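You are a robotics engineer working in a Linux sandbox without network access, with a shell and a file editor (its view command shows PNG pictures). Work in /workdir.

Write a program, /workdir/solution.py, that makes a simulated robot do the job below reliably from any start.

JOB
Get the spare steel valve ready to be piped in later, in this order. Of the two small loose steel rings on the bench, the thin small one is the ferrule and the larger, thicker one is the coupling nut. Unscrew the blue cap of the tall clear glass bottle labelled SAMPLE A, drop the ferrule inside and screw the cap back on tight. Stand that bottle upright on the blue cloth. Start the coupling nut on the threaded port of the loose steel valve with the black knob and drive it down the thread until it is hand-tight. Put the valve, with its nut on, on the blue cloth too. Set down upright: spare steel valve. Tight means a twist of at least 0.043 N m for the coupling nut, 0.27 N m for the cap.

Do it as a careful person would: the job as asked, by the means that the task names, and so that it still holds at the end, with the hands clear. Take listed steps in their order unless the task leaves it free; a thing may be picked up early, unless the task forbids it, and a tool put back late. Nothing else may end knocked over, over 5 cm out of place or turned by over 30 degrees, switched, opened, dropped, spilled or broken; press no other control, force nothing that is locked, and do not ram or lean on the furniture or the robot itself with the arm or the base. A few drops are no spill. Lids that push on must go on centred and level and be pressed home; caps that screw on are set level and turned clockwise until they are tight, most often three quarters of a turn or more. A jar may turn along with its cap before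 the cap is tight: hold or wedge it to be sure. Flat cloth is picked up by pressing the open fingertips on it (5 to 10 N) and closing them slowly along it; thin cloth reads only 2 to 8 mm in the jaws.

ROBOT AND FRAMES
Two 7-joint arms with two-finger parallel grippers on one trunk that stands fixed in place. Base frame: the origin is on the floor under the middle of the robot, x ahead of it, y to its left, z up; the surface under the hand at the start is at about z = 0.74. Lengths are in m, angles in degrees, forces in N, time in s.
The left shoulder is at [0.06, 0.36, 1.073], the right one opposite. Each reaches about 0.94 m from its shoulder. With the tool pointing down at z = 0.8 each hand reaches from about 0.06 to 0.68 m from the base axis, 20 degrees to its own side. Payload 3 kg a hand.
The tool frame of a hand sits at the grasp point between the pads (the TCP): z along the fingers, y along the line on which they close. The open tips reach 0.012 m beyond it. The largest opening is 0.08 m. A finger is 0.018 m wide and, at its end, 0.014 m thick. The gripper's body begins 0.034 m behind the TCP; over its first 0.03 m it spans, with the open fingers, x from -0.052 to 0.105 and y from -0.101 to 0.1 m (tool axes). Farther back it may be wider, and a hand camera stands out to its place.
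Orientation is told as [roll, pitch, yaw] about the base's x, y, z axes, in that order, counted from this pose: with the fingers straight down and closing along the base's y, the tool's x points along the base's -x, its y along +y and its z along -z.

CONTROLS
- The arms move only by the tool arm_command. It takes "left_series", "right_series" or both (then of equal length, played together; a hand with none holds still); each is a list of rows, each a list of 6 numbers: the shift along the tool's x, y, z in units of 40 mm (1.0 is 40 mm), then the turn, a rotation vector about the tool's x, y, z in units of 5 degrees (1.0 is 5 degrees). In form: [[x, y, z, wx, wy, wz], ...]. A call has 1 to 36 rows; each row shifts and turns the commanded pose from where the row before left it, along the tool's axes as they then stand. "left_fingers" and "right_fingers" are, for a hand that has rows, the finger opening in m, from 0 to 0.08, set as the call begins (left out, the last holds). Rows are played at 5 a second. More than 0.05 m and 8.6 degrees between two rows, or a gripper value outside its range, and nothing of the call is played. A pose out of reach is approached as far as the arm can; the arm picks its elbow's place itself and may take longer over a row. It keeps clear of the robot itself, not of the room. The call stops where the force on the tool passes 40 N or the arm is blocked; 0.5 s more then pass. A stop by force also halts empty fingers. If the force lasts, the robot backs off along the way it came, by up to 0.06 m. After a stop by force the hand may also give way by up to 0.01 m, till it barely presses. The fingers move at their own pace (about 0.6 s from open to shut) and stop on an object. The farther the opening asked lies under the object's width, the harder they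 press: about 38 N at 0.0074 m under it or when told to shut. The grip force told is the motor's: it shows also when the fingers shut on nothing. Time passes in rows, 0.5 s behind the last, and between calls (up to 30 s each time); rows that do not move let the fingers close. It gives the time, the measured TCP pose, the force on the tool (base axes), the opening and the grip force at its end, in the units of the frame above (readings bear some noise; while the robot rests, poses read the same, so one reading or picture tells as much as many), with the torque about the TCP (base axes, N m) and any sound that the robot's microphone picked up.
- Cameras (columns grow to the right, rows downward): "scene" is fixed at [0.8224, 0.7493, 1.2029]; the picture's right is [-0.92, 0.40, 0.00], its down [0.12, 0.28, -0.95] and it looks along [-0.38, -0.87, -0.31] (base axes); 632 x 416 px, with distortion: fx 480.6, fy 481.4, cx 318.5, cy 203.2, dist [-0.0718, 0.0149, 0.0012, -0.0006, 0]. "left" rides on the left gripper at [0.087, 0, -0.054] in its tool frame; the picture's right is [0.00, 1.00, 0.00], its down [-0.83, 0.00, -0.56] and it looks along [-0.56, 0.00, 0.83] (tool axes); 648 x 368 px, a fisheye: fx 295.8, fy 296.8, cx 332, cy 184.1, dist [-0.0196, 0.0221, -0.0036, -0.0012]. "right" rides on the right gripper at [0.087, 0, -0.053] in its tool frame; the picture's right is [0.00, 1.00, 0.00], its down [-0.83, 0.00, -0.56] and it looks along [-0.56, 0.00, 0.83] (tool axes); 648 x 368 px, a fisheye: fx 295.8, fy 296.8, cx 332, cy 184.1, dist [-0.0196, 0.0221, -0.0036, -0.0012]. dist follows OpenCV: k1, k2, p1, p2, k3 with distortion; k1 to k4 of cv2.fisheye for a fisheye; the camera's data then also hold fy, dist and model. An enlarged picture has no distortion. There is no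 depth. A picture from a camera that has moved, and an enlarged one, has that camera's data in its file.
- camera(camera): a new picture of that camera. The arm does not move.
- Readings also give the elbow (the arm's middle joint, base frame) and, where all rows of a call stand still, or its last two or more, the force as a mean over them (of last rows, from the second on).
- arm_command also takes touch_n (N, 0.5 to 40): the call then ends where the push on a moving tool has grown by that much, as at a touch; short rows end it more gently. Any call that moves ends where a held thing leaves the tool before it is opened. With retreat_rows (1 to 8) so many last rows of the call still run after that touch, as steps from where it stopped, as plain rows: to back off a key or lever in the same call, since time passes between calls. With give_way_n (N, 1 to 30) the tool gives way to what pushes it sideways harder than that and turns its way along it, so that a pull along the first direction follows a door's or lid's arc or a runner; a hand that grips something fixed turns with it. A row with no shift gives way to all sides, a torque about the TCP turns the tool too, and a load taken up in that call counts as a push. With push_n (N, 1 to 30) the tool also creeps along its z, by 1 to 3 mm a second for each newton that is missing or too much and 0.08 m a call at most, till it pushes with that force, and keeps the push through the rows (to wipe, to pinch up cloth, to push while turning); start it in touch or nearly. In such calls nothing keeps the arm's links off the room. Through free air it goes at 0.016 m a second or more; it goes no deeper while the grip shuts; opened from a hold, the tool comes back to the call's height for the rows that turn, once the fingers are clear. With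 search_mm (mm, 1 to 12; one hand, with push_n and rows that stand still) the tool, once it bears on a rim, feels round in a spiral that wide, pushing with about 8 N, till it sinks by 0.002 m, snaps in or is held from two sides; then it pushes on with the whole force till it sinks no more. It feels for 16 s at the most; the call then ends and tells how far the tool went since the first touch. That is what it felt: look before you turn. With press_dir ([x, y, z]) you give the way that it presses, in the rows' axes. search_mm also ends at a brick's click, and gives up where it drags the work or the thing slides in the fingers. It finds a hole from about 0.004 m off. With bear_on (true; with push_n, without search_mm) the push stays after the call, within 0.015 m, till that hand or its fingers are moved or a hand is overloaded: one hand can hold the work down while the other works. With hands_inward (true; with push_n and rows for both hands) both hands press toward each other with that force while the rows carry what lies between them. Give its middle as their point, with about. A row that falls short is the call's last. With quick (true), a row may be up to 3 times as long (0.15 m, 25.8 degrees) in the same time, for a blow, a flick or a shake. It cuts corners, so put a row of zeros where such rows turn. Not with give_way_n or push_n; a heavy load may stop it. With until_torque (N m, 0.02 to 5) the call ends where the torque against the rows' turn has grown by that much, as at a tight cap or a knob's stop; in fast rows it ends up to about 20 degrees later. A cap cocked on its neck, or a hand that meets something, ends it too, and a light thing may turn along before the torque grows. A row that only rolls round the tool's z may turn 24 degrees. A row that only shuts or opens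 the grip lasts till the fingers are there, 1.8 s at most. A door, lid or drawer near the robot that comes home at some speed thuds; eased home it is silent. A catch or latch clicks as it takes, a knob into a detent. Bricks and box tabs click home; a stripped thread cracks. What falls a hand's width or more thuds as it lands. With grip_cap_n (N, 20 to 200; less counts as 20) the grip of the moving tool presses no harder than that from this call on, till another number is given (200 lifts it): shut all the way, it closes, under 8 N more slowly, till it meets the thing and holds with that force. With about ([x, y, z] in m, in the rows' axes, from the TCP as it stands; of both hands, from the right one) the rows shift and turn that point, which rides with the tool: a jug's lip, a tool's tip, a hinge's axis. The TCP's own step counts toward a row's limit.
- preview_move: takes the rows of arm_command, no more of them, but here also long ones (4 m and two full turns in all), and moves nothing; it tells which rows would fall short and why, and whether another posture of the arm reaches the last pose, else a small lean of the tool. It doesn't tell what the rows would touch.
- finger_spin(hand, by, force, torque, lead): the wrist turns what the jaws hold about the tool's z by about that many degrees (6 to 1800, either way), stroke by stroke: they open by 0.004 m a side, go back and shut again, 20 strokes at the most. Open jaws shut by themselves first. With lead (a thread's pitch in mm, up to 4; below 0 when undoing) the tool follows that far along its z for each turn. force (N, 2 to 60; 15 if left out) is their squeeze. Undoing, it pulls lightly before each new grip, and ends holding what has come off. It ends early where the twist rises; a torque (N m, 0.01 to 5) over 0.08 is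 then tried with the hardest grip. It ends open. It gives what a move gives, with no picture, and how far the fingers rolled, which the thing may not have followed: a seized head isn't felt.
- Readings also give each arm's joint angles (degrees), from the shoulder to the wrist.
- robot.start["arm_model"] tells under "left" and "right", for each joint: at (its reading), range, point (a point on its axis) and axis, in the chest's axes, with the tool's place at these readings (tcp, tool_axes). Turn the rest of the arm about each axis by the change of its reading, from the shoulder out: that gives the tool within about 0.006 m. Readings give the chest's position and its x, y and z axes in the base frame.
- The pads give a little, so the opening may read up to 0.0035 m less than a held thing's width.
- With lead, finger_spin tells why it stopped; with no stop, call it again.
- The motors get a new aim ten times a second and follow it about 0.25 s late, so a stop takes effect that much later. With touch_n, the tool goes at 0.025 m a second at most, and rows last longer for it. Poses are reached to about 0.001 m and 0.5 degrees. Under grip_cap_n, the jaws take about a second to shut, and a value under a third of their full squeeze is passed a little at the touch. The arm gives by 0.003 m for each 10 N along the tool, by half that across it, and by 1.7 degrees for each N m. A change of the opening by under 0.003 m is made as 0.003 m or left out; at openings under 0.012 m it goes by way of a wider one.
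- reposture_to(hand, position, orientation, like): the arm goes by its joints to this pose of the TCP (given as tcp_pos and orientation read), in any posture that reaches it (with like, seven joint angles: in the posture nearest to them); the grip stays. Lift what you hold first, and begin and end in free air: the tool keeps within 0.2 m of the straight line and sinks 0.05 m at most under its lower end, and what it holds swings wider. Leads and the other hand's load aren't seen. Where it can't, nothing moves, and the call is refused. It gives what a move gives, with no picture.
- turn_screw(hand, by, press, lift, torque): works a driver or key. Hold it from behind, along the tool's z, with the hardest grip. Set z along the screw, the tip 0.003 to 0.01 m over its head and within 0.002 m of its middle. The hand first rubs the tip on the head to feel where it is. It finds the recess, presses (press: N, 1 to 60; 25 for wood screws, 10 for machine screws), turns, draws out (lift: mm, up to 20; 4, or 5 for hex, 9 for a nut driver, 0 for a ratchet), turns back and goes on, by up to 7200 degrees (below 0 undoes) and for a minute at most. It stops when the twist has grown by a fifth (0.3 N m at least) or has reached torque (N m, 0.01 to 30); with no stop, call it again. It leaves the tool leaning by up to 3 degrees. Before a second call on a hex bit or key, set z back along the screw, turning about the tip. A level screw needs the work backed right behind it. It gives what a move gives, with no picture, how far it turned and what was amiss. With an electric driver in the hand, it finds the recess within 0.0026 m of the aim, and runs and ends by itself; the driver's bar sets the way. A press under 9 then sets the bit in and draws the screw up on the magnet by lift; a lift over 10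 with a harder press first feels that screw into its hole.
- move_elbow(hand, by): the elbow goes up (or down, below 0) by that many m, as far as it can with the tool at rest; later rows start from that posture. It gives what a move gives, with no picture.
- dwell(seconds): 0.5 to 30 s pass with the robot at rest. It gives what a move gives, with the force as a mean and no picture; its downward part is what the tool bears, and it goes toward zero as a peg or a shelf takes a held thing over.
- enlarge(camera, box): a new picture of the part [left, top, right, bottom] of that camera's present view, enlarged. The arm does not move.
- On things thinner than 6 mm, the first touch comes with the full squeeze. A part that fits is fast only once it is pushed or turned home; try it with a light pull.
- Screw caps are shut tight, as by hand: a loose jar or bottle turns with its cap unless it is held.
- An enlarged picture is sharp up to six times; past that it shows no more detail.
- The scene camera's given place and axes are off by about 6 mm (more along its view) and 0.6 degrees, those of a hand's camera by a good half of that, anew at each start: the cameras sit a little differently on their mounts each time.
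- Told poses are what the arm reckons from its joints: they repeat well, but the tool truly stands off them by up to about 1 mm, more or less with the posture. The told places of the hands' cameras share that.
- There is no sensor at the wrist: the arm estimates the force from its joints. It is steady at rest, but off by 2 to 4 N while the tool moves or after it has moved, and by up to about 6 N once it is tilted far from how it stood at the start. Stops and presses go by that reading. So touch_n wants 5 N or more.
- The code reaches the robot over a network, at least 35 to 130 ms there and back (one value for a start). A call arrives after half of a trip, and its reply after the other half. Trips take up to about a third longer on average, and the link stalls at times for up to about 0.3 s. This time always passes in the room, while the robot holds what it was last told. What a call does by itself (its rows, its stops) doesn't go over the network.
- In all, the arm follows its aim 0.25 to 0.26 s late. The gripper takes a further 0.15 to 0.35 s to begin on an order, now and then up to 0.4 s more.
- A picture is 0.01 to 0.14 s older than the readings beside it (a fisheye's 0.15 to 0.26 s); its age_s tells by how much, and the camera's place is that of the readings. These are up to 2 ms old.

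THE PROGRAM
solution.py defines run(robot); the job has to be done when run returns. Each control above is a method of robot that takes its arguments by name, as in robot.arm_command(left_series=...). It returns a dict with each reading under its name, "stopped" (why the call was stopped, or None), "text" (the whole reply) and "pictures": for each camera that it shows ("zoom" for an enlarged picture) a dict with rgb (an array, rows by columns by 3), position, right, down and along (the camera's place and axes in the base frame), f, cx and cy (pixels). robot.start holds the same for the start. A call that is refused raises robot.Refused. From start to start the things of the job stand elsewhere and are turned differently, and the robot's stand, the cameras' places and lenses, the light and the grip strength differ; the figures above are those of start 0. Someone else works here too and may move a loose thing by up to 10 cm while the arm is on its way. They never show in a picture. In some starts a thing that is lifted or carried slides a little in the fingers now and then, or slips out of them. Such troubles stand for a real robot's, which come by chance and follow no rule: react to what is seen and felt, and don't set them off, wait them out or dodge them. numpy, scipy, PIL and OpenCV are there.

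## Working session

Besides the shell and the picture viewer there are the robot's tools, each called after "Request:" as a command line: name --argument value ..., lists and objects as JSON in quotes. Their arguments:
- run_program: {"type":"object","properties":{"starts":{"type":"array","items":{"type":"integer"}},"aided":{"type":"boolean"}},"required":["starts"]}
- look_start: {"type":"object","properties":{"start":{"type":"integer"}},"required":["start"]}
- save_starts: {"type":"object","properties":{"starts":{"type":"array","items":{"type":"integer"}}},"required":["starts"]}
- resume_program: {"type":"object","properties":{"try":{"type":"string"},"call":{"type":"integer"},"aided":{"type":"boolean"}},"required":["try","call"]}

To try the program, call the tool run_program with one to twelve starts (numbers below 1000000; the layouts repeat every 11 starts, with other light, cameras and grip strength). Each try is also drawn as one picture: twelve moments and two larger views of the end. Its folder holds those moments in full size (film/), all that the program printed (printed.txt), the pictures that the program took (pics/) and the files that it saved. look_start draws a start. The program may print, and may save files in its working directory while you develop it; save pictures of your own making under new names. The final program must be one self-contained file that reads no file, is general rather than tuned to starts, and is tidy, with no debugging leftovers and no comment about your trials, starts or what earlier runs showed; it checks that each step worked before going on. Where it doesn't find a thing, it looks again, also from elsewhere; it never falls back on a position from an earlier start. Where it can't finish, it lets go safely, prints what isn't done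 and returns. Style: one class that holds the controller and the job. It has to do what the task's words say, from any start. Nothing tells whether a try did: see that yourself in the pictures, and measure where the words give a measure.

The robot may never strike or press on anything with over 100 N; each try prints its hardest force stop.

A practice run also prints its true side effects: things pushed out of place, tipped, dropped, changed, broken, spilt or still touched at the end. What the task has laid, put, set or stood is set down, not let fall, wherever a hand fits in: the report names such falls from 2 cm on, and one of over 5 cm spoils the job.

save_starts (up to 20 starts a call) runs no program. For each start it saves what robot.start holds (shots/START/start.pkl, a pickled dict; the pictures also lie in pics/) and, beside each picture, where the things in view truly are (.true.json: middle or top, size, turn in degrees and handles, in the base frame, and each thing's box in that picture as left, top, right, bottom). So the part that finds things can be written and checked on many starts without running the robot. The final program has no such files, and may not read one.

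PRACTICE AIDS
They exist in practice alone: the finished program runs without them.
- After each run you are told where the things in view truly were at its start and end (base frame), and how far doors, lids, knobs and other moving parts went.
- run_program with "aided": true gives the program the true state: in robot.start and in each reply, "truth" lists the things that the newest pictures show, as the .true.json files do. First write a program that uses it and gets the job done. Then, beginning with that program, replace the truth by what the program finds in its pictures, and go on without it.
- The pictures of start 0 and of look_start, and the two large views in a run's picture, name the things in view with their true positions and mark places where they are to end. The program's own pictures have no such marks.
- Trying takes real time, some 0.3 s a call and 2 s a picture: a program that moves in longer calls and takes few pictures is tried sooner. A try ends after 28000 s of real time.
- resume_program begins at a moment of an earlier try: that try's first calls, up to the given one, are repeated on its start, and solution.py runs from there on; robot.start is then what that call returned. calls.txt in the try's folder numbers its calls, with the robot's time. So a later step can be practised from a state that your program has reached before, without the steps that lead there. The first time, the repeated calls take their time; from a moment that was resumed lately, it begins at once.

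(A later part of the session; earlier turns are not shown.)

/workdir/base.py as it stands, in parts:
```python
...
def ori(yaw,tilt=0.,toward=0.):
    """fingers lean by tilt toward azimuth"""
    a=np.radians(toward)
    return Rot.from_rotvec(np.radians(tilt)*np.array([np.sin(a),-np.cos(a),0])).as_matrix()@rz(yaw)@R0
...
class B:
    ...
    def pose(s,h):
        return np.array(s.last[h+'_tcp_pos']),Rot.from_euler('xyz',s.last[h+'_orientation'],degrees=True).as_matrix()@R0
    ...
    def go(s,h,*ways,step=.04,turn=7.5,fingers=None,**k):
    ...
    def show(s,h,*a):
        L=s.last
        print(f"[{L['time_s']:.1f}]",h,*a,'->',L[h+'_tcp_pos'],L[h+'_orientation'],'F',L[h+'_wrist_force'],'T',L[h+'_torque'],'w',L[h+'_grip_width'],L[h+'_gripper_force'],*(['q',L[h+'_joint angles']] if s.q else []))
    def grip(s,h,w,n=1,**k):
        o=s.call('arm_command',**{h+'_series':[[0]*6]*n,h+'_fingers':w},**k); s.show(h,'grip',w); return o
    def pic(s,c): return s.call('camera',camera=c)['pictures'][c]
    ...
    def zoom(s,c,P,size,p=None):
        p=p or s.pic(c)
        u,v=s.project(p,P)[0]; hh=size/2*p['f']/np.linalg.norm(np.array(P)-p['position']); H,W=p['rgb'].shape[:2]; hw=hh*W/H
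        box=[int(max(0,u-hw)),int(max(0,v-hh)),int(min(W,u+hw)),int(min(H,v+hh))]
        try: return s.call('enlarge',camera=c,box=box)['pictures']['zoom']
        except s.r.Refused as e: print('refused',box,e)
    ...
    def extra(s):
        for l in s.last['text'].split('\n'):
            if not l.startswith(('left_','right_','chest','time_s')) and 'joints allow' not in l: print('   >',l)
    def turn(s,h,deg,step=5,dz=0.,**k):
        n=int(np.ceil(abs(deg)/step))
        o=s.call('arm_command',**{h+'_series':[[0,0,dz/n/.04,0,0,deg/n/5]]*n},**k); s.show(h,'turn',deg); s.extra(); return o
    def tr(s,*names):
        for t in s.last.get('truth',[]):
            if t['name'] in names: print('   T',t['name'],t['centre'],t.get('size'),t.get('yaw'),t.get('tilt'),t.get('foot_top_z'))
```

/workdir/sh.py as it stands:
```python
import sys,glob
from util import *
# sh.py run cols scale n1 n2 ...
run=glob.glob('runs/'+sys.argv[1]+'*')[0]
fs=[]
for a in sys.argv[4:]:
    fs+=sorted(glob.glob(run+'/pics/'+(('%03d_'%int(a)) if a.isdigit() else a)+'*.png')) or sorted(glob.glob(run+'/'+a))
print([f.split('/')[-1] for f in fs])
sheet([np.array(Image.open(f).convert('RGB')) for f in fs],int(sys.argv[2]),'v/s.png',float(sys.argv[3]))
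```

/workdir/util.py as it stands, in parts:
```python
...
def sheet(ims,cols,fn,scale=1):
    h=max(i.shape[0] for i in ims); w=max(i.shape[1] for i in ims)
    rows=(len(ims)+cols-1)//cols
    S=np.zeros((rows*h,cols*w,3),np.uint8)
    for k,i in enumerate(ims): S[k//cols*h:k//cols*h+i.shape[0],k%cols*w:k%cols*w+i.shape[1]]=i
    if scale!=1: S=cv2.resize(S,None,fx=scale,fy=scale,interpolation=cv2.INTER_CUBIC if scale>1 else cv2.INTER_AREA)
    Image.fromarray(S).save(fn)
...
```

Request:
resume_program --try "008_start10" --call 26 --aided true

```text
start 10: the program ran to its end; ended at 97 s after 33 calls; force stops 0; side effects: reagent bottle is still touched; reagent bottle/cap is still touched; picture: runs/010_start10/film.png
truly, at the start (base frame, m): lab bottle middle [0.592, -0.28, 0.808], turned 124.0 degrees; steel ferrule middle [0.81, -0.155, 0.744], turned -2.0 degrees; wiping cloth middle [0.467, 0.098, 0.741], its own corners [[0.344, 0.224, 0.741], [0.34, -0.015, 0.741], [0.581, -0.022, 0.741], [0.586, 0.217, 0.741]], 100% lying open; spare angle valve middle [0.378, -0.392, 0.79], turned -173.0 degrees; cap middle [0.592, -0.28, 0.869], turned 124.0 degrees; slit foam collar middle [0.815, -0.436, 0.907]; spare valve knob middle [0.432, -0.382, 0.764], turned to -0.0 degrees (shut 0.0, open 180.0); foam pad middle [0.812, -0.434, 0.882]; front organiser lid middle [0.747, 0.227, 0.896], turned to -0.0 degrees (shut 0.0, open 100.0); soapy water tray middle [0.628, -0.45, 0.761], turned -90.0 degrees; lid middle [0.64, 0.31, 0.829], turned -90.0 degrees; ultrasonic cleaner lid middle [0.812, -0.446, 0.867], turned to -0.0 degrees (shut 0.0, open 100.0)
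truly, at the end (base frame, m): lab bottle middle [0.46, -0.092, 0.813], turned 126.0 degrees; steel ferrule middle [0.81, -0.155, 0.744], turned -2.0 degrees; wiping cloth middle [0.467, 0.098, 0.741], its own corners [[0.345, 0.223, 0.741], [0.34, -0.015, 0.741], [0.582, -0.022, 0.741], [0.586, 0.217, 0.741]], 100% lying open; spare angle valve middle [0.378, -0.392, 0.79], turned -173.0 degrees; cap middle [0.46, -0.092, 0.919], turned -156.0 degrees; marker pen middle [0.705, -0.025, 0.749], turned -82.0 degrees; spare valve knob middle [0.432, -0.382, 0.764], turned to -0.0 degrees (shut 0.0, open 180.0); method sheet middle [0.834, -0.196, 0.74], its own corners [[0.707, -0.103, 0.74], [0.705, -0.285, 0.74], [0.962, -0.289, 0.74], [0.964, -0.107, 0.74]], 100% lying open; soapy water tray middle [0.628, -0.45, 0.761], turned -90.0 degrees; ultrasonic cleaner start key middle [0.804, -0.343, 0.815], slid to -0.0 (shut 0.0, open 0.002); front organiser lid middle [0.747, 0.227, 0.896], turned to -0.0 degrees (shut 0.0, open 100.0); silica sand jar middle [0.64, 0.31, 0.786], turned -90.0 degrees; lid middle [0.64, 0.31, 0.829], turned -90.0 degrees; spare lead plug middle [0.834, -0.308, 0.748], turned -90.0 degrees
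truly, parts that move: spare valve knob turns from 0 (shut) to 180 (open) degrees: -0 at the start, -0 to -0 on the way, -0 at the end; front organiser lid turns from 0 (shut) to 100 (open) degrees: -0 at the start, -0 to -0 on the way, -0 at the end; ultrasonic cleaner lid turns from 0 (shut) to 100 (open) degrees: -0 at the start, -0 to -0 on the way, -0 at the end; ultrasonic cleaner start key slides from 0 (shut) to 2 (open) mm: -0 at the start, -0 to -0 on the way, -0 at the end
.06, -0.03] w 0.0469 36.7
[69.9] right grip 0.058 -> [0.4598, -0.0923, 0.8799] [0.0, -0.1, 140.0] F [-1.7, -0.3, 0.3] T [-0.05, -0.14, -0.06] w 0.0577 0.0
[73.4] right go [ 0.4598 -0.0927  0.8778] -> [0.4594, -0.0917, 0.8801] [0.2, 0.1, 29.7] F [-0.2, -0.2, -1.2] T [0.09, -0.03, 0.02] w 0.0577 0.0
[75.3] right grip 0 -> [0.4595, -0.092, 0.8802] [0.2, 0.1, 30.1] F [0.5, 0.3, 0.2] T [0.06, 0.09, -0.02] w 0.0465 37.2
[79.1] right turn -110 -> [0.4597, -0.0922, 0.8815] [0.2, -0.1, 140.2] F [-0.4, -0.9, 0.4] T [-0.07, 0.08, 0.1] w 0.0465 37.4
   T cap [0.46, -0.092, 0.877] [0.047, 0.047, 0.026] 94.0 0 [0.864, 0.89]
[80.7] right go [ 0.4597 -0.0922  0.8895] -> [0.4595, -0.0926, 0.8857] [0.0, 0.1, 140.2] F [-0.4, -2.8, -10.4] T [-0.06, -0.13, -0.05] w 0.0465 37.0
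[80.7] left -> [0.4603, -0.0884, 0.7974] [-0.8, 88.5, 84.1] F [3.0, 3.6, 12.9] T [0.54, 0.04, -0.59] w 0.0683 36.0
   T lab bottle [0.46, -0.093, 0.817] [0.07, 0.07, 0.136] 125.0 1 [0.749, 0.885]
   T cap [0.46, -0.093, 0.881] [0.047, 0.047, 0.026] 94.0 1 [0.868, 0.895]
[81.7] right go [ 0.4597 -0.0922  0.8815] -> [0.4597, -0.0917, 0.8839] [0.1, -0.2, 140.2] F [0.4, -2.3, -6.1] T [-0.15, -0.19, -0.01] w 0.0465 37.5
[83.3] right grip 0.058 -> [0.4596, -0.0917, 0.8837] [0.1, -0.2, 140.3] F [-0.7, 0.0, 0.4] T [0.01, -0.18, -0.03] w 0.0574 0.0
[86.9] right go [ 0.4597 -0.0922  0.8815] -> [0.4597, -0.0916, 0.8839] [0.1, 0.0, 29.7] F [-0.6, -0.6, -0.7] T [0.03, 0.04, 0.15] w 0.0574 0.1
[88.8] right grip 0 -> [0.4599, -0.0917, 0.884] [0.1, 0.0, 30.0] F [-0.6, -0.5, -0.8] T [0.04, 0.03, 0.21] w 0.0469 36.6
[92.5] right turn -110 -> [0.4596, -0.0913, 0.886] [0.1, -0.1, 139.9] F [-2.2, -2.0, 0.6] T [0.1, 0.02, -0.02] w 0.0469 37.0
   T cap [0.46, -0.092, 0.879] [0.047, 0.047, 0.026] -156.0 0 [0.865, 0.892]
[94.2] right go [ 0.4596 -0.0913  0.894 ] -> [0.4595, -0.0917, 0.8936] [0.1, -0.1, 140.0] F [-0.1, -0.6, -0.6] T [0.08, 0.12, -0.08] w 0.0469 36.7
[94.2] left -> [0.4596, -0.0877, 0.7933] [5.9, 88.2, 90.8] F [4.5, 1.1, 2.9] T [0.71, -0.1, -0.67] w 0.0683 36.6
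   T lab bottle [0.46, -0.092, 0.813] [0.07, 0.07, 0.136] 125.0 0 [0.744, 0.881]
   T cap [0.46, -0.092, 0.886] [0.047, 0.047, 0.026] -156.0 0 [0.873, 0.9]
[96.6] right go [ 0.4596 -0.0913  0.926 ] -> [0.4598, -0.0919, 0.9257] [0.1, -0.1, 140.0] F [-1.3, -1.0, -1.4] T [0.09, -0.07, -0.1] w 0.0469 36.3
   T lab bottle [0.46, -0.092, 0.813] [0.07, 0.07, 0.136] 126.0 0 [0.744, 0.881]
   T cap [0.46, -0.092, 0.919] [0.047, 0.047, 0.026] -156.0 0 [0.905, 0.932]
```

```bash
cd /workdir; head -19 runs/010*/printed.txt | cut -c1-170; ls runs/010*/pics/*.png | xargs -n1 basename | tr '\n' ' '; python3 - <<'E'
import glob
from util import *
f=sorted(glob.glob('runs/010*/pics/*_left.png'))[-3:]+sorted(glob.glob('runs/010*/pics/*_right.png'))[-1:]
sheet([np.array(Image.open(x).convert('RGB')) for x in f],2,'v/s.png')
E
```

```text
[45.4] right go [ 0.46  -0.092  0.876] -> [0.4597, -0.0924, 0.8762] [0.2, -0.2, 29.8] F [-0.7, 0.7, -0.1] T [-0.23, 0.0, -0.01] w 0.0598 0.0
[47.0] right grip 0 -> [0.4596, -0.0923, 0.8762] [0.2, -0.2, 30.1] F [-0.7, -0.1, 0.6] T [-0.15, 0.0, 0.04] w 0.0462 36.5
[51.3] right turn -110 -> [0.4603, -0.0924, 0.8777] [0.0, -0.2, 140.2] F [0.4, -0.8, -0.5] T [-0.07, -0.01, -0.09] w 0.0462 36.5
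   T cap [0.46, -0.092, 0.87] [0.047, 0.047, 0.026] -125.0 0 [0.857, 0.883]
[53.6] right go [ 0.4603 -0.0924  0.8857] -> [0.46, -0.0928, 0.8845] [-0.1, 0.0, 140.2] F [1.2, 0.0, -6.2] T [-0.12, -0.07, 0.07] w 0.0462 37.6
[53.6] left -> [0.4601, -0.088, 0.7953] [7.2, 88.3, 92.1] F [2.2, 0.5, 9.0] T [0.68, -0.05, -0.62] w 0.0686 36.5
   T lab bottle [0.46, -0.093, 0.815] [0.07, 0.07, 0.136] 125.0 1 [0.746, 0.883]
   T cap [0.459, -0.092, 0.877] [0.047, 0.047, 0.026] -125.0 1 [0.863, 0.89]
[54.6] right go [ 0.4603 -0.0924  0.8777] -> [0.4603, -0.0921, 0.8813] [-0.1, -0.2, 140.2] F [-1.9, 0.1, 4.6] T [-0.13, 0.06, 0.05] w 0.0462 37.0
[56.2] right grip 0.058 -> [0.4604, -0.0921, 0.8814] [0.0, -0.1, 140.2] F [-0.2, 0.6, 0.1] T [-0.13, -0.02, 0.09] w 0.0581 0.1
[59.8] right go [ 0.4603 -0.0924  0.8777] -> [0.4598, -0.0922, 0.8766] [0.3, 0.2, 29.7] F [-0.8, -0.1, -0.2] T [-0.1, 0.0, 0.06] w 0.0581 0.0
[61.7] right grip 0 -> [0.4599, -0.0922, 0.8767] [0.3, 0.2, 29.8] F [-1.0, -0.1, 0.3] T [-0.11, -0.03, 0.03] w 0.0469 36.9
[65.4] right turn -110 -> [0.4598, -0.0927, 0.8778] [0.1, 0.1, 140.0] F [0.0, -0.7, 1.2] T [-0.14, -0.26, -0.11] w 0.0469 36.7
   T cap [0.46, -0.093, 0.876] [0.047, 0.047, 0.026] -15.0 1 [0.863, 0.89]
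[67.1] right go [ 0.4598 -0.0927  0.8858] -> [0.4601, -0.0932, 0.8822] [0.2, 0.2, 139.9] F [-0.6, -2.1, -10.9] T [-0.19, -0.22, -0.09] w 0.0469 37.5
[67.1] left -> [0.4606, -0.0883, 0.7979] [17.3, 88.6, 102.1] F [2.4, 2.6, 13.6] T [0.57, 0.11, -0.5] w 0.0683 36.6
   T lab bottle [0.461, -0.093, 0.817] [0.07, 0.07, 0.136] 125.0 0 [0.749, 0.886]
   T cap [0.461, -0.093, 0.88] [0.047, 0.047, 0.026] -15.0 0 [0.867, 0.894]
[68.1] right go [ 0.4598 -0.0927  0.8778] -> [0.4597, -0.0924, 0.8799] [-0.1, -0.1, 140.0] F [-1.1, -2.3, -6.5] T [-0.29, 0.06, -0.03] w 0.0469 36.7
042_left.png 044_left.png 052_left.png 054_left.png 062_left.png 064_left.png 072_left.png 074_left.png 076_left.png 077_right.png 
```

View /workdir/v/s.png

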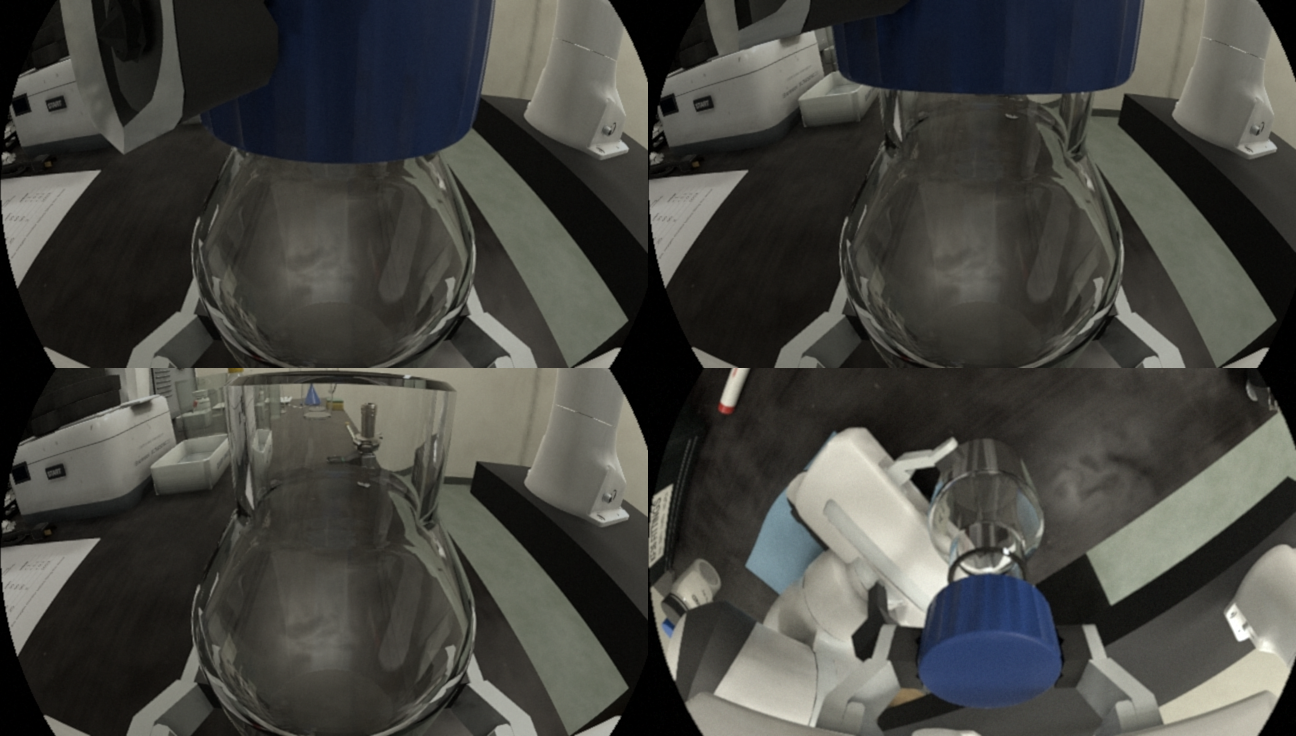

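```bash
cd /workdir; cat > e7.py <<'E'
def run(robot):
    b=B(robot); h='right'
    c=np.array([.46,-.092,0]); Y=85
    p,R=b.pose('left'); b.go('left',(p-[0,0,.004],R),step=.002)
    b.go(h,(c+[0,0,.92],ori(Y+55)))
    b.pic('left'); b.tr('cap','lab bottle')
    b.go(h,(c+[0,0,.87],ori(Y+55)),step=.003,touch_n=6); b.extra()
    b.pic('left'); b.tr('cap','lab bottle')
    for k in range(5):
        o=b.turn(h,110,5,push_n=5,until_torque=.45)
        b.pic('left'); b.tr('cap','lab bottle')
        if o['stopped']: break
        p,R=b.pose(h)
        b.grip(h,.058,2)
        b.go(h,(c+[0,0,p[2]],ori(Y+55)))
        b.grip(h,0,2)
    b.show('left')
    for i in range(3):
        b.turn(h,2,1); b.show('left')
    b.pic('left'); b.tr('cap','lab bottle')
    b.grip(h,.058,2); b.show('left')
    b.pic('left'); b.tr('cap','lab bottle')
E
cat base.py e7.py > solution.py; tail -3 runs/010*/calls.txt
```

```text
57 96.6 s arm_command
58 96.6 s camera
59 96.7 s camera
```

Request:
resume_program --try "010_start10" --call 57 --aided true

```text
start 10: the program ran to its end; ended at 163 s after 33 calls; force stops 0; side effects: reagent bottle is still touched; lab cloth is still touched; picture: runs/011_start10/film.png
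truly, at the start (base frame, m): lab bottle middle [0.592, -0.28, 0.808], turned 124.0 degrees; steel ferrule middle [0.81, -0.155, 0.744], turned -2.0 degrees; wiping cloth middle [0.467, 0.098, 0.741], its own corners [[0.344, 0.224, 0.741], [0.34, -0.015, 0.741], [0.581, -0.022, 0.741], [0.586, 0.217, 0.741]], 100% lying open; spare angle valve middle [0.378, -0.392, 0.79], turned -173.0 degrees; cap middle [0.592, -0.28, 0.869], turned 124.0 degrees; slit foam collar middle [0.815, -0.436, 0.907]; spare valve knob middle [0.432, -0.382, 0.764], turned to -0.0 degrees (shut 0.0, open 180.0); foam pad middle [0.812, -0.434, 0.882]; front organiser lid middle [0.747, 0.227, 0.896], turned to -0.0 degrees (shut 0.0, open 100.0); soapy water tray middle [0.628, -0.45, 0.761], turned -90.0 degrees; lid middle [0.64, 0.31, 0.829], turned -90.0 degrees; ultrasonic cleaner lid middle [0.812, -0.446, 0.867], turned to -0.0 degrees (shut 0.0, open 100.0)
truly, at the end (base frame, m): lab bottle middle [0.457, -0.093, 0.809], turned 128.0 degrees; steel ferrule middle [0.81, -0.155, 0.744], turned -2.0 degrees; wiping cloth middle [0.467, 0.098, 0.741], its own corners [[0.345, 0.223, 0.741], [0.34, -0.016, 0.741], [0.581, -0.023, 0.741], [0.586, 0.216, 0.741]], 100% lying open; spare angle valve middle [0.378, -0.392, 0.79], turned -173.0 degrees; cap middle [0.457, -0.094, 0.869], turned 37.0 degrees; marker pen middle [0.705, -0.025, 0.749], turned -82.0 degrees; spare valve knob middle [0.432, -0.382, 0.764], turned to -0.0 degrees (shut 0.0, open 180.0); method sheet middle [0.834, -0.196, 0.74], its own corners [[0.707, -0.103, 0.74], [0.705, -0.285, 0.74], [0.962, -0.289, 0.74], [0.964, -0.107, 0.74]], 100% lying open; soapy water tray middle [0.628, -0.45, 0.761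], turned -90.0 degrees; front organiser lid middle [0.747, 0.227, 0.896], turned to -0.0 degrees (shut 0.0, open 100.0); ultrasonic cleaner start key middle [0.804, -0.343, 0.815], slid to -0.0 (shut 0.0, open 0.002); silica sand jar middle [0.64, 0.31, 0.786], turned -90.0 degrees; spare lead plug middle [0.834, -0.308, 0.748], turned -90.0 degrees
truly, parts that move: spare valve knob turns from 0 (shut) to 180 (open) degrees: -0 at the start, -0 to -0 on the way, -0 at the end; front organiser lid turns from 0 (shut) to 100 (open) degrees: -0 at the start, -0 to -0 on the way, -0 at the end; ultrasonic cleaner lid turns from 0 (shut) to 100 (open) degrees: -0 at the start, -0 to -0 on the way, -0 at the end; ultrasonic cleaner start key slides from 0 (shut) to 2 (open) mm: -0 at the start, -0 to -0 on the way, -0 at the end
.36, -0.02] w 0.0455 37.2
   T lab bottle [0.459, -0.091, 0.808] [0.07, 0.07, 0.136] 128.0 1 [0.74, 0.877]
   T cap [0.46, -0.092, 0.87] [0.047, 0.047, 0.026] 129.0 1 [0.857, 0.884]
[145.7] right grip 0.058 -> [0.4624, -0.0916, 0.8886] [-0.1, -0.4, 29.9] F [0.4, -1.0, 0.9] T [0.18, 0.06, -0.25] w 0.0584 0.0
[149.2] right go [ 0.46   -0.092   0.8881] -> [0.4568, -0.0907, 0.8858] [0.0, -1.4, 140.5] F [-0.5, -0.7, 0.4] T [0.12, 0.12, -0.13] w 0.0584 0.2
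[151.3] right grip 0 -> [0.4571, -0.0905, 0.886] [0.0, -1.4, 140.1] F [-0.2, -1.0, 0.7] T [0.09, 0.1, -0.15] w 0.0458 37.1
STOP arm_command stopped in row 19 (right hand): the torque grew by the amount asked; the commanded pose is now the measured one
[158.3] right turn 110 -> [0.46, -0.0905, 0.8844] [0.8, -0.6, 52.3] F [0.5, 0.5, -0.1] T [-0.12, -0.07, 0.04] w 0.0458 36.9
   > stopped in row 19 (right hand): the torque grew by the amount asked; the commanded pose is now the measured one
   T lab bottle [0.457, -0.093, 0.809] [0.07, 0.07, 0.136] 128.0 1 [0.74, 0.878]
   T cap [0.457, -0.094, 0.869] [0.047, 0.047, 0.026] 42.0 1 [0.856, 0.883]
[158.3] left -> [0.4573, -0.0884, 0.7897] [-13.1, 87.2, 71.2] F [1.9, -0.3, 4.6] T [0.67, -0.14, -0.32] w 0.0675 33.7
[159.3] right turn 2 -> [0.4596, -0.0906, 0.8843] [0.8, -0.6, 51.2] F [0.0, -0.8, -0.7] T [0.03, 0.02, 0.35] w 0.0458 37.0
[159.3] left -> [0.4568, -0.0884, 0.7897] [-12.0, 87.3, 71.6] F [2.0, 0.1, 6.2] T [0.73, -0.12, -0.67] w 0.0675 33.2
[160.3] right turn 2 -> [0.4598, -0.0907, 0.8843] [0.8, -0.6, 49.0] F [0.0, -0.9, 0.5] T [0.1, 0.03, 0.33] w 0.0458 37.0
[160.3] left -> [0.4568, -0.0884, 0.7897] [-12.1, 87.2, 71.5] F [1.9, 0.2, 5.8] T [0.73, -0.08, -0.67] w 0.0675 33.4
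[161.3] right turn 2 -> [0.4598, -0.0908, 0.8843] [0.8, -0.5, 47.4] F [-1.2, -0.8, 0.5] T [0.08, -0.08, 0.23] w 0.0458 37.7
[161.3] left -> [0.4568, -0.0884, 0.7897] [-12.2, 87.3, 71.4] F [1.9, 0.1, 6.0] T [0.73, -0.1, -0.71] w 0.0675 33.7
   T lab bottle [0.457, -0.093, 0.809] [0.07, 0.07, 0.136] 127.0 1 [0.74, 0.877]
   T cap [0.457, -0.094, 0.869] [0.047, 0.047, 0.026] 37.0 1 [0.856, 0.883]
[162.5] right grip 0.058 -> [0.4598, -0.0908, 0.8843] [0.8, -0.5, 46.6] F [-1.3, -0.6, 0.6] T [0.0, -0.03, -0.14] w 0.0577 0.1
[162.5] left -> [0.4572, -0.0884, 0.7897] [-11.8, 87.2, 72.3] F [2.8, -0.2, 5.8] T [0.76, -0.04, -0.37] w 0.0675 33.5
   T lab bottle [0.457, -0.093, 0.809] [0.07, 0.07, 0.136] 128.0 1 [0.74, 0.877]
   T cap [0.457, -0.094, 0.869] [0.047, 0.047, 0.026] 37.0 1 [0.856, 0.883]
```

```bash
cd /workdir; head -32 runs/011*/printed.txt | cut -c1-150 | grep -v "grip 0"
```

```text
[97.8] left go [ 0.4598 -0.0874  0.789 ] -> [0.4596, -0.0876, 0.7905] [3.8, 88.0, 88.7] F [3.9, 0.9, 4.5] T [0.86, -0.06, -0.6] w 0.0683 35.6
[98.5] right go [ 0.46  -0.092  0.92 ] -> [0.4595, -0.0917, 0.9196] [0.1, -0.1, 140.1] F [-1.1, 1.0, 0.8] T [-0.09, -0.08, 0.05] w 0.0469 37.0
   T lab bottle [0.46, -0.092, 0.81] [0.07, 0.07, 0.136] 125.0 0 [0.742, 0.878]
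   T cap [0.46, -0.092, 0.913] [0.047, 0.047, 0.026] -156.0 0 [0.899, 0.926]
STOP arm_command stopped in row 10 (right hand): the force on the tool changed by as much as was asked; the commanded pose now lies on the row's line,
[101.1] right go [ 0.46  -0.092  0.87 ] -> [0.4602, -0.0915, 0.8976] [0.1, 0.0, 140.0] F [-0.5, -0.7, 1.8] T [-0.05, 0.11, 0.01] w 0.0469 36.5
   > stopped in row 10 (right hand): the force on the tool changed by as much as was asked; the commanded pose now lies on the row's line, as far alon
   T lab bottle [0.46, -0.092, 0.809] [0.07, 0.07, 0.136] 126.0 1 [0.741, 0.878]
   T cap [0.461, -0.092, 0.89] [0.047, 0.047, 0.026] -156.0 0 [0.877, 0.904]
[106.5] right turn 110 -> [0.46, -0.0913, 0.8968] [0.1, -0.5, 29.8] F [-1.6, 0.5, 3.7] T [0.01, -0.03, 0.1] w 0.0469 37.1
   T lab bottle [0.46, -0.091, 0.809] [0.07, 0.07, 0.136] 127.0 2 [0.739, 0.879]
   T cap [0.459, -0.092, 0.89] [0.047, 0.047, 0.026] 94.0 1 [0.877, 0.903]
[111.3] right go [ 0.46   -0.092   0.8968] -> [0.4604, -0.0914, 0.8972] [-0.1, 0.0, 140.4] F [-0.5, 0.8, -1.1] T [-0.1, -0.12, -0.04] w 0.0581 0.1
[118.2] right turn 110 -> [0.4598, -0.0927, 0.8954] [-0.4, -0.2, 30.5] F [-3.6, -2.5, 4.0] T [-0.25, -0.28, 0.13] w 0.0451 36.6
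   T lab bottle [0.461, -0.091, 0.809] [0.07, 0.07, 0.136] 128.0 1 [0.74, 0.877]
   T cap [0.462, -0.091, 0.873] [0.047, 0.047, 0.026] -11.0 1 [0.859, 0.886]
[124.0] right go [ 0.46   -0.092   0.8954] -> [0.4613, -0.0904, 0.8938] [-0.3, -1.0, 139.7] F [-0.8, -0.7, 0.1] T [-0.03, -0.03, -0.12] w 0.0581 0.0
[130.7] right turn 110 -> [0.4619, -0.0916, 0.8921] [0.2, 0.0, 29.6] F [-1.8, -1.4, 5.0] T [-0.62, -0.15, -0.03] w 0.0448 36.5
   T lab bottle [0.461, -0.091, 0.809] [0.07, 0.07, 0.136] 128.0 1 [0.74, 0.877]
   T cap [0.462, -0.092, 0.872] [0.047, 0.047, 0.026] -121.0 1 [0.858, 0.885]
[136.4] right go [ 0.46   -0.092   0.8921] -> [0.4595, -0.0904, 0.8897] [-0.4, -1.3, 140.3] F [-0.6, -0.9, 0.6] T [0.18, -0.04, 0.04] w 0.0577 0.1
[143.3] right turn 110 -> [0.462, -0.0912, 0.8881] [0.2, -0.4, 29.9] F [3.2, -3.6, 5.6] T [-0.27, -0.36, -0.02] w 0.0455 37.2
   T lab bottle [0.459, -0.091, 0.808] [0.07, 0.07, 0.136] 128.0 1 [0.74, 0.877]
   T cap [0.46, -0.092, 0.87] [0.047, 0.047, 0.026] 129.0 1 [0.857, 0.884]
[149.2] right go [ 0.46   -0.092   0.8881] -> [0.4568, -0.0907, 0.8858] [0.0, -1.4, 140.5] F [-0.5, -0.7, 0.4] T [0.12, 0.12, -0.13] w 0.0584 0.2
```

```bash
cd /workdir; cat > e8.py <<'E'
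def run(robot):
    b=B(robot); h='right'; b.q=True
    p,R=b.pose(h)
    b.go(h,([.81,-.22,.765],R),step=.01); b.extra()
    b.go(h,([.81,-.22,.752],R),step=.002,touch_n=5)
    b.grip(h,.06,2,grip_cap_n=200)
    b.go(h,([.80,-.22,.80],R),([.80,-.22,.85],ori(189)))
    b.pic(h); b.tr('coupling nut')
    n=[np.array(t['centre']) for t in b.last['truth'] if t['name']=='coupling nut'][0]
    b.go(h,([n[0],n[1],.80],ori(189)),([n[0],n[1],.756],ori(189)),step=.01); b.extra()
    b.grip(h,0,2); b.pic(h); b.tr('coupling nut')
    b.go(h,([n[0]-.02,n[1],.78],ori(189)),([.6,-.27,.8],ori(150)),([.5,-.33,.89],ori(120)),([.378,-.392,.88],ori(90)),step=.02); b.extra()
    b.pic(h); b.tr('coupling nut','spare angle valve')
    b.zoom('scene',[.378,-.392,.83],.12)
    b.q=False
    b.go(h,([.378,-.392,.858],ori(90)),step=.005)
    b.grip(h,0,3,push_n=8,search_mm=4); b.extra()
    b.zoom('scene',[.378,-.392,.83],.12);b.tr('coupling nut','spare angle valve')
E
cat base.py e8.py > solution.py; tail -3 runs/005*/calls.txt
```

```text
34 45.4 s arm_command
35 45.5 s camera
36 45.5 s enlarge
```

Request:
resume_program --try "005_start10" --call 34 --aided true

```text
start 10: the program ran to its end; ended at 83 s after 16 calls; force stops 0; side effects: coupling nut is still touched; picture: runs/012_start10/film.png
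truly, at the start (base frame, m): lab bottle middle [0.592, -0.28, 0.808], turned 124.0 degrees; steel ferrule middle [0.81, -0.155, 0.744], turned -2.0 degrees; wiping cloth middle [0.467, 0.098, 0.741], its own corners [[0.344, 0.224, 0.741], [0.34, -0.015, 0.741], [0.581, -0.022, 0.741], [0.586, 0.217, 0.741]], 100% lying open; spare angle valve middle [0.378, -0.392, 0.79], turned -173.0 degrees; cap middle [0.592, -0.28, 0.869], turned 124.0 degrees; slit foam collar middle [0.815, -0.436, 0.907]; spare valve knob middle [0.432, -0.382, 0.764], turned to -0.0 degrees (shut 0.0, open 180.0); foam pad middle [0.812, -0.434, 0.882]; front organiser lid middle [0.747, 0.227, 0.896], turned to -0.0 degrees (shut 0.0, open 100.0); soapy water tray middle [0.628, -0.45, 0.761], turned -90.0 degrees; lid middle [0.64, 0.31, 0.829], turned -90.0 degrees; ultrasonic cleaner lid middle [0.812, -0.446, 0.867], turned to -0.0 degrees (shut 0.0, open 100.0)
truly, at the end (base frame, m): lab bottle middle [0.46, -0.092, 0.808], turned 124.0 degrees; steel ferrule middle [0.807, -0.163, 0.744], turned 1.0 degrees; wiping cloth middle [0.467, 0.098, 0.741], its own corners [[0.344, 0.224, 0.741], [0.34, -0.015, 0.741], [0.581, -0.022, 0.741], [0.586, 0.217, 0.741]], 100% lying open; spare angle valve middle [0.38, -0.391, 0.79], turned -173.0 degrees; coupling nut middle [0.379, -0.393, 0.847], turned 162.0 degrees; spare valve knob middle [0.433, -0.382, 0.762], turned to 0.0 degrees (shut 0.0, open 180.0); lab thermometer middle [0.36, -0.6, 0.745], turned -90.0 degrees; soapy water tray middle [0.628, -0.45, 0.761], turned -90.0 degrees; cap middle [0.46, -0.092, 0.869], turned 124.0 degrees; lid middle [0.64, 0.31, 0.829], turned -90.0 degrees; lid middle [0.64, 0.39, 0.829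], turned -90.0 degrees; silica sand jar middle [0.64, 0.31, 0.786], turned -90.0 degrees; front organiser lid middle [0.747, 0.227, 0.896], turned to -0.0 degrees (shut 0.0, open 100.0); silica gel jar middle [0.64, 0.39, 0.786], turned -90.0 degrees; measuring jug middle [0.69, -0.7, 0.812], turned -70.0 degrees; foam pad middle [0.811, -0.437, 0.882]
truly, parts that move: spare valve knob turns from 0 (shut) to 180 (open) degrees: -0 at the start, -0 to -0 on the way, 0 at the end; front organiser lid turns from 0 (shut) to 100 (open) degrees: -0 at the start, -0 to -0 on the way, -0 at the end; ultrasonic cleaner lid turns from 0 (shut) to 100 (open) degrees: -0 at the start, -0 to -0 on the way, -0 at the end; furnace lab jack knob turns from 0 (shut) to 5040 (open) degrees: -0 at the start, -0 to -0 on the way, -0 at the end; ultrasonic cleaner start key slides from 0 (shut) to 2 (open) mm: -0 at the start, -0 to -0 on the way, -0 at the end
[47.6] right go [ 0.81  -0.22   0.765] -> [0.8102, -0.2204, 0.7655] [0.0, 47.0, -170.8] F [0.0, 0.1, 0.7] T [-0.05, 0.42, 0.1] w 0.0311 18.9 q [14.1, 60.7, -5.1, 94.6, -3.1, -22.2, -172.2]
STOP arm_command stopped in row 7 (right hand): the force on the tool changed by as much as was asked; the commanded pose now lies on the row's line, as far along as the tool got
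[49.9] right go [ 0.81  -0.22   0.752] -> [0.8106, -0.22, 0.7557] [0.0, 47.4, -170.8] F [-0.2, 1.3, -0.4] T [-0.18, 0.14, -0.03] w 0.0311 17.8 q [14.5, 62.4, -5.5, 93.4, -3.2, -23.0, -171.6]
[51.2] right grip 0.06 -> [0.8107, -0.22, 0.7559] [-0.4, 47.0, -171.1] F [-0.6, 1.5, -0.1] T [-0.26, 0.15, -0.01] w 0.0602 0.1 q [14.0, 62.2, -5.0, 93.4, -3.6, -22.5, -171.5]
[53.6] right go [ 0.8  -0.22  0.85] -> [0.7991, -0.219, 0.8497] [0.3, 0.1, -171.0] F [0.1, 0.4, -0.1] T [-0.21, 0.0, -0.03] w 0.0602 0.0 q [8.5, 52.0, 3.4, 72.0, -3.6, 56.0, -176.4]
   T coupling nut [0.827, -0.227, 0.748] [0.034, 0.032, 0.015] -94.0 0 [0.74, 0.755]
[56.5] right go [ 0.827 -0.227  0.756] -> [0.8266, -0.2272, 0.7555] [-0.1, -0.2, -171.1] F [-0.9, 0.0, 0.6] T [-0.02, -0.03, 0.05] w 0.0602 0.1 q [7.7, 69.7, 3.9, 53.7, -4.2, 56.8, -177.6]
[57.8] right grip 0 -> [0.8267, -0.2272, 0.7557] [-0.1, -0.1, -171.1] F [-1.1, 0.1, 0.7] T [-0.01, -0.06, 0.06] w 0.0318 36.6 q [7.7, 69.7, 3.9, 53.8, -4.2, 56.8, -177.6]
   T coupling nut [0.827, -0.227, 0.748] [0.034, 0.032, 0.015] -94.0 0 [0.74, 0.755]
[64.0] right go [ 0.378 -0.392  0.88 ] -> [0.3774, -0.3912, 0.8798] [0.2, 0.2, 90.1] F [0.2, 0.2, 0.0] T [-0.01, 0.08, 0.04] w 0.0318 36.8 q [5.4, -16.1, -13.4, 170.5, -9.0, 25.7, -89.5]
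   T spare angle valve [0.378, -0.392, 0.79] [0.081, 0.072, 0.1] -173.0 0 [0.74, 0.84]
   T coupling nut [0.377, -0.391, 0.872] [0.034, 0.032, 0.015] 167.0 0 [0.864, 0.88]
[65.8] right go [ 0.378 -0.392  0.858] -> [0.3786, -0.3921, 0.8578] [-0.1, -0.3, 89.7] F [-0.2, 0.0, 0.7] T [-0.01, -0.03, 0.03] w 0.0318 37.1
[83.2] right grip 0 -> [0.3784, -0.3923, 0.8553] [0.5, -0.5, 90.0] F [0.2, -0.5, 6.1] T [-0.05, 0.1, 0.01] w 0.0315 36.6
   > the right tool went since the first touch: [0.0001, 0.0, 0.0005]
   T spare angle valve [0.38, -0.391, 0.79] [0.081, 0.072, 0.1] -173.0 3 [0.739, 0.842]
   T coupling nut [0.379, -0.393, 0.847] [0.034, 0.032, 0.015] 162.0 2 [0.839, 0.856]
```

```bash
cd /workdir; python3 sh.py 012 2 1 '0[4-9]?_zoom'; tail -8 runs/012*/calls.txt
```

```text
['059_zoom.png', '064_zoom.png']
43 64.0 s arm_command
44 64.1 s camera
45 64.2 s camera
46 64.2 s enlarge
47 65.8 s arm_command
48 83.2 s arm_command
49 83.2 s camera
50 83.3 s enlarge
```

View /workdir/v/s.png

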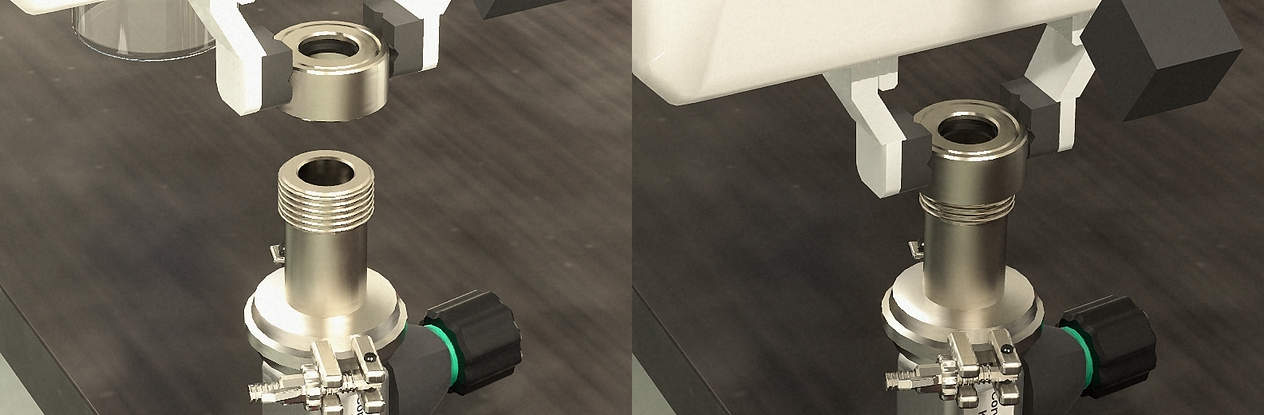

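```bash
cd /workdir; cat > e9.py <<'E'
def run(robot):
    b=B(robot); h='right'
    c=np.array([.378,-.392,0])
    def see(): b.pic('scene'); b.pic(h); b.tr('coupling nut','spare angle valve')
    b.go(h,(c+[0,0,.862],ori(170)))
    b.go(h,(c+[0,0,.845],ori(170)),step=.002,touch_n=5); see()
    for k in range(8):
        o=b.turn(h,180,7.5,push_n=6,until_torque=.3); see()
        if o['stopped']: break
        p,R=b.pose(h)
        b.grip(h,.045,2)
        b.go(h,(c+[0,0,p[2]],ori(170)))
        b.grip(h,0,2)
    b.zoom('scene',[.378,-.392,.83],.12)
E
cat base.py e9.py > solution.py
```

```text
(no output)
```

Request:
resume_program --try "012_start10" --call 46 --aided true

```text
start 10: the program ran to its end; ended at 103 s after 21 calls; force stops 2, the hardest at 76 N; side effects: coupling nut tipped; coupling nut on the floor; picture: runs/013_start10/film.png
truly, at the start (base frame, m): lab bottle middle [0.592, -0.28, 0.808], turned 124.0 degrees; steel ferrule middle [0.81, -0.155, 0.744], turned -2.0 degrees; wiping cloth middle [0.467, 0.098, 0.741], its own corners [[0.344, 0.224, 0.741], [0.34, -0.015, 0.741], [0.581, -0.022, 0.741], [0.586, 0.217, 0.741]], 100% lying open; spare angle valve middle [0.378, -0.392, 0.79], turned -173.0 degrees; cap middle [0.592, -0.28, 0.869], turned 124.0 degrees; slit foam collar middle [0.815, -0.436, 0.907]; spare valve knob middle [0.432, -0.382, 0.764], turned to -0.0 degrees (shut 0.0, open 180.0); foam pad middle [0.812, -0.434, 0.882]; front organiser lid middle [0.747, 0.227, 0.896], turned to -0.0 degrees (shut 0.0, open 100.0); soapy water tray middle [0.628, -0.45, 0.761], turned -90.0 degrees; lid middle [0.64, 0.31, 0.829], turned -90.0 degrees; ultrasonic cleaner lid middle [0.812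, -0.446, 0.867], turned to -0.0 degrees (shut 0.0, open 100.0)
truly, at the end (base frame, m): lab bottle middle [0.46, -0.092, 0.808], turned 124.0 degrees; steel ferrule middle [0.811, -0.155, 0.744], turned -3.0 degrees; wiping cloth middle [0.467, 0.098, 0.741], its own corners [[0.344, 0.224, 0.741], [0.34, -0.015, 0.741], [0.581, -0.022, 0.741], [0.586, 0.217, 0.741]], 100% lying open; spare angle valve middle [0.386, -0.395, 0.79], turned 106.0 degrees; spare valve knob middle [0.404, -0.447, 0.764], turned to 0.0 degrees (shut 0.0, open 180.0); lab thermometer middle [0.36, -0.6, 0.745], turned -90.0 degrees; soapy water tray middle [0.628, -0.45, 0.761], turned -90.0 degrees; cap middle [0.46, -0.092, 0.869], turned 124.0 degrees; lid middle [0.64, 0.31, 0.829], turned -90.0 degrees; lid middle [0.64, 0.39, 0.829], turned -90.0 degrees; silica sand jar middle [0.64, 0.31, 0.786], turned -90.0 degrees; front organiser lid middle [0.747, 0.227, 0.896], turned to -0.0 degrees (shut 0.0, open 100.0); silica gel jar middle [0.64, 0.39, 0.786], turned -90.0 degrees; measuring jug middle [0.69, -0.7, 0.812], turned -70.0 degrees; foam pad middle [0.81, -0.437, 0.882]; ultrasonic cleaner lid middle [0.81, -0.449, 0.867], turned to -0.0 degrees (shut 0.0, open 100.0)
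truly, parts that move: spare valve knob turns from 0 (shut) to 180 (open) degrees: -0 at the start, -0 to -0 on the way, 0 at the end; front organiser lid turns from 0 (shut) to 100 (open) degrees: -0 at the start, -0 to -0 on the way, -0 at the end; ultrasonic cleaner lid turns from 0 (shut) to 100 (open) degrees: -0 at the start, -0 to -0 on the way, -0 at the end
force on the tool changed by as much as was asked; the commanded pose now lies on the row's line, as far along as the tool got
[69.0] right go [ 0.378 -0.392  0.845] -> [0.3777, -0.3915, 0.8556] [0.0, 0.1, 169.8] F [-0.4, -0.4, -0.1] T [-0.02, 0.13, 0.04] w 0.0311 36.4
   T spare angle valve [0.378, -0.392, 0.79] [0.081, 0.072, 0.1] -173.0 0 [0.74, 0.84]
   T coupling nut [0.379, -0.392, 0.847] [0.034, 0.032, 0.015] -118.0 0 [0.84, 0.855]
[74.8] right turn 180 -> [0.3782, -0.3916, 0.8586] [0.3, -0.3, -10.2] F [-0.7, 0.4, 3.4] T [0.03, -0.11, -0.03] w 0.0311 37.0
   T spare angle valve [0.39, -0.396, 0.792] [0.081, 0.072, 0.1] -171.0 14 [0.731, 0.853]
   T coupling nut [0.378, -0.391, 0.85] [0.034, 0.032, 0.015] 62.0 1 [0.842, 0.858]
[76.8] right grip 0.045 -> [0.3789, -0.3912, 0.8585] [0.3, -0.3, -10.3] F [-0.9, 0.3, -0.1] T [-0.08, -0.08, -0.02] w 0.0451 0.1
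[82.3] right go [ 0.378  -0.392   0.8586] -> [0.3778, -0.3911, 0.8566] [0.4, -0.4, 170.5] F [0.0, 0.5, 0.4] T [-0.19, 0.05, 0.0] w 0.0451 0.0
[83.7] right grip 0 -> [0.3776, -0.3912, 0.8566] [0.4, -0.4, 170.5] F [-0.3, 0.2, 0.2] T [-0.16, 0.02, 0.01] w 0.0 18.9
[90.7] right turn 180 -> [0.3782, -0.3908, 0.8518] [0.0, 0.1, -9.7] F [0.1, 1.7, 5.1] T [0.14, 0.06, 0.1] w 0.0 19.5
   T spare angle valve [0.385, -0.395, 0.79] [0.081, 0.072, 0.1] 111.0 0 [0.74, 0.84]
STOP arm_command stopped in row 1 (right hand): the force on the tool passed its limit at 40 N (the readings are from after the stop); the commanded pose is now the measured one
[92.3] right grip 0.045 -> [0.3779, -0.3909, 0.8519] [0.0, 0.2, -9.8] F [-0.8, -0.6, -0.9] T [0.15, -0.01, 0.09] w 0.0157 0.0
[97.6] right go [ 0.378  -0.392   0.8518] -> [0.3772, -0.3905, 0.8522] [-0.1, 0.1, 170.2] F [-1.1, -0.5, 0.5] T [0.09, 0.02, 0.01] w 0.015 0.1
[99.0] right grip 0 -> [0.3771, -0.3905, 0.8522] [-0.1, 0.0, 170.1] F [-1.2, -0.4, 0.5] T [0.09, 0.02, 0.0] w 0.0 27.7
STOP arm_command stopped in row 17 (right hand): the force on the tool passed its limit at 76 N (the readings are from after the stop); the commanded pose is now the measured one
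[102.9] right turn 180 -> [0.3779, -0.3918, 0.8518] [0.1, 0.1, 57.9] F [-0.3, 0.5, 1.2] T [-0.13, 0.02, 0.05] w 0.0101 0.0
   > stops so far: 2, the hardest at 76 N
   > stopped in row 17 (right hand): the force on the tool passed its limit at 76 N (the readings are from after the stop); the commanded pose is now the measured one
   T spare angle valve [0.386, -0.395, 0.79] [0.081, 0.072, 0.1] 106.0 0 [0.74, 0.84]
```

```bash
cd /workdir; cat runs/013*/printed.txt | cut -c1-150 | grep -v "grip 0\|right go" | head -24
```

```text
STOP arm_command stopped in row 6 (right hand): the force on the tool changed by as much as was asked; the commanded pose now lies on the row's line, 
   T spare angle valve [0.378, -0.392, 0.79] [0.081, 0.072, 0.1] -173.0 0 [0.74, 0.84]
   T coupling nut [0.379, -0.392, 0.847] [0.034, 0.032, 0.015] -118.0 0 [0.84, 0.855]
[74.8] right turn 180 -> [0.3782, -0.3916, 0.8586] [0.3, -0.3, -10.2] F [-0.7, 0.4, 3.4] T [0.03, -0.11, -0.03] w 0.0311 37.0
   T spare angle valve [0.39, -0.396, 0.792] [0.081, 0.072, 0.1] -171.0 14 [0.731, 0.853]
   T coupling nut [0.378, -0.391, 0.85] [0.034, 0.032, 0.015] 62.0 1 [0.842, 0.858]
[90.7] right turn 180 -> [0.3782, -0.3908, 0.8518] [0.0, 0.1, -9.7] F [0.1, 1.7, 5.1] T [0.14, 0.06, 0.1] w 0.0 19.5
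   T spare angle valve [0.385, -0.395, 0.79] [0.081, 0.072, 0.1] 111.0 0 [0.74, 0.84]
STOP arm_command stopped in row 1 (right hand): the force on the tool passed its limit at 40 N (the readings are from after the stop); the commanded p
STOP arm_command stopped in row 17 (right hand): the force on the tool passed its limit at 76 N (the readings are from after the stop); the commanded 
[102.9] right turn 180 -> [0.3779, -0.3918, 0.8518] [0.1, 0.1, 57.9] F [-0.3, 0.5, 1.2] T [-0.13, 0.02, 0.05] w 0.0101 0.0
   > stops so far: 2, the hardest at 76 N
   > stopped in row 17 (right hand): the force on the tool passed its limit at 76 N (the readings are from after the stop); the commanded pose is now 
   T spare angle valve [0.386, -0.395, 0.79] [0.081, 0.072, 0.1] 106.0 0 [0.74, 0.84]
```

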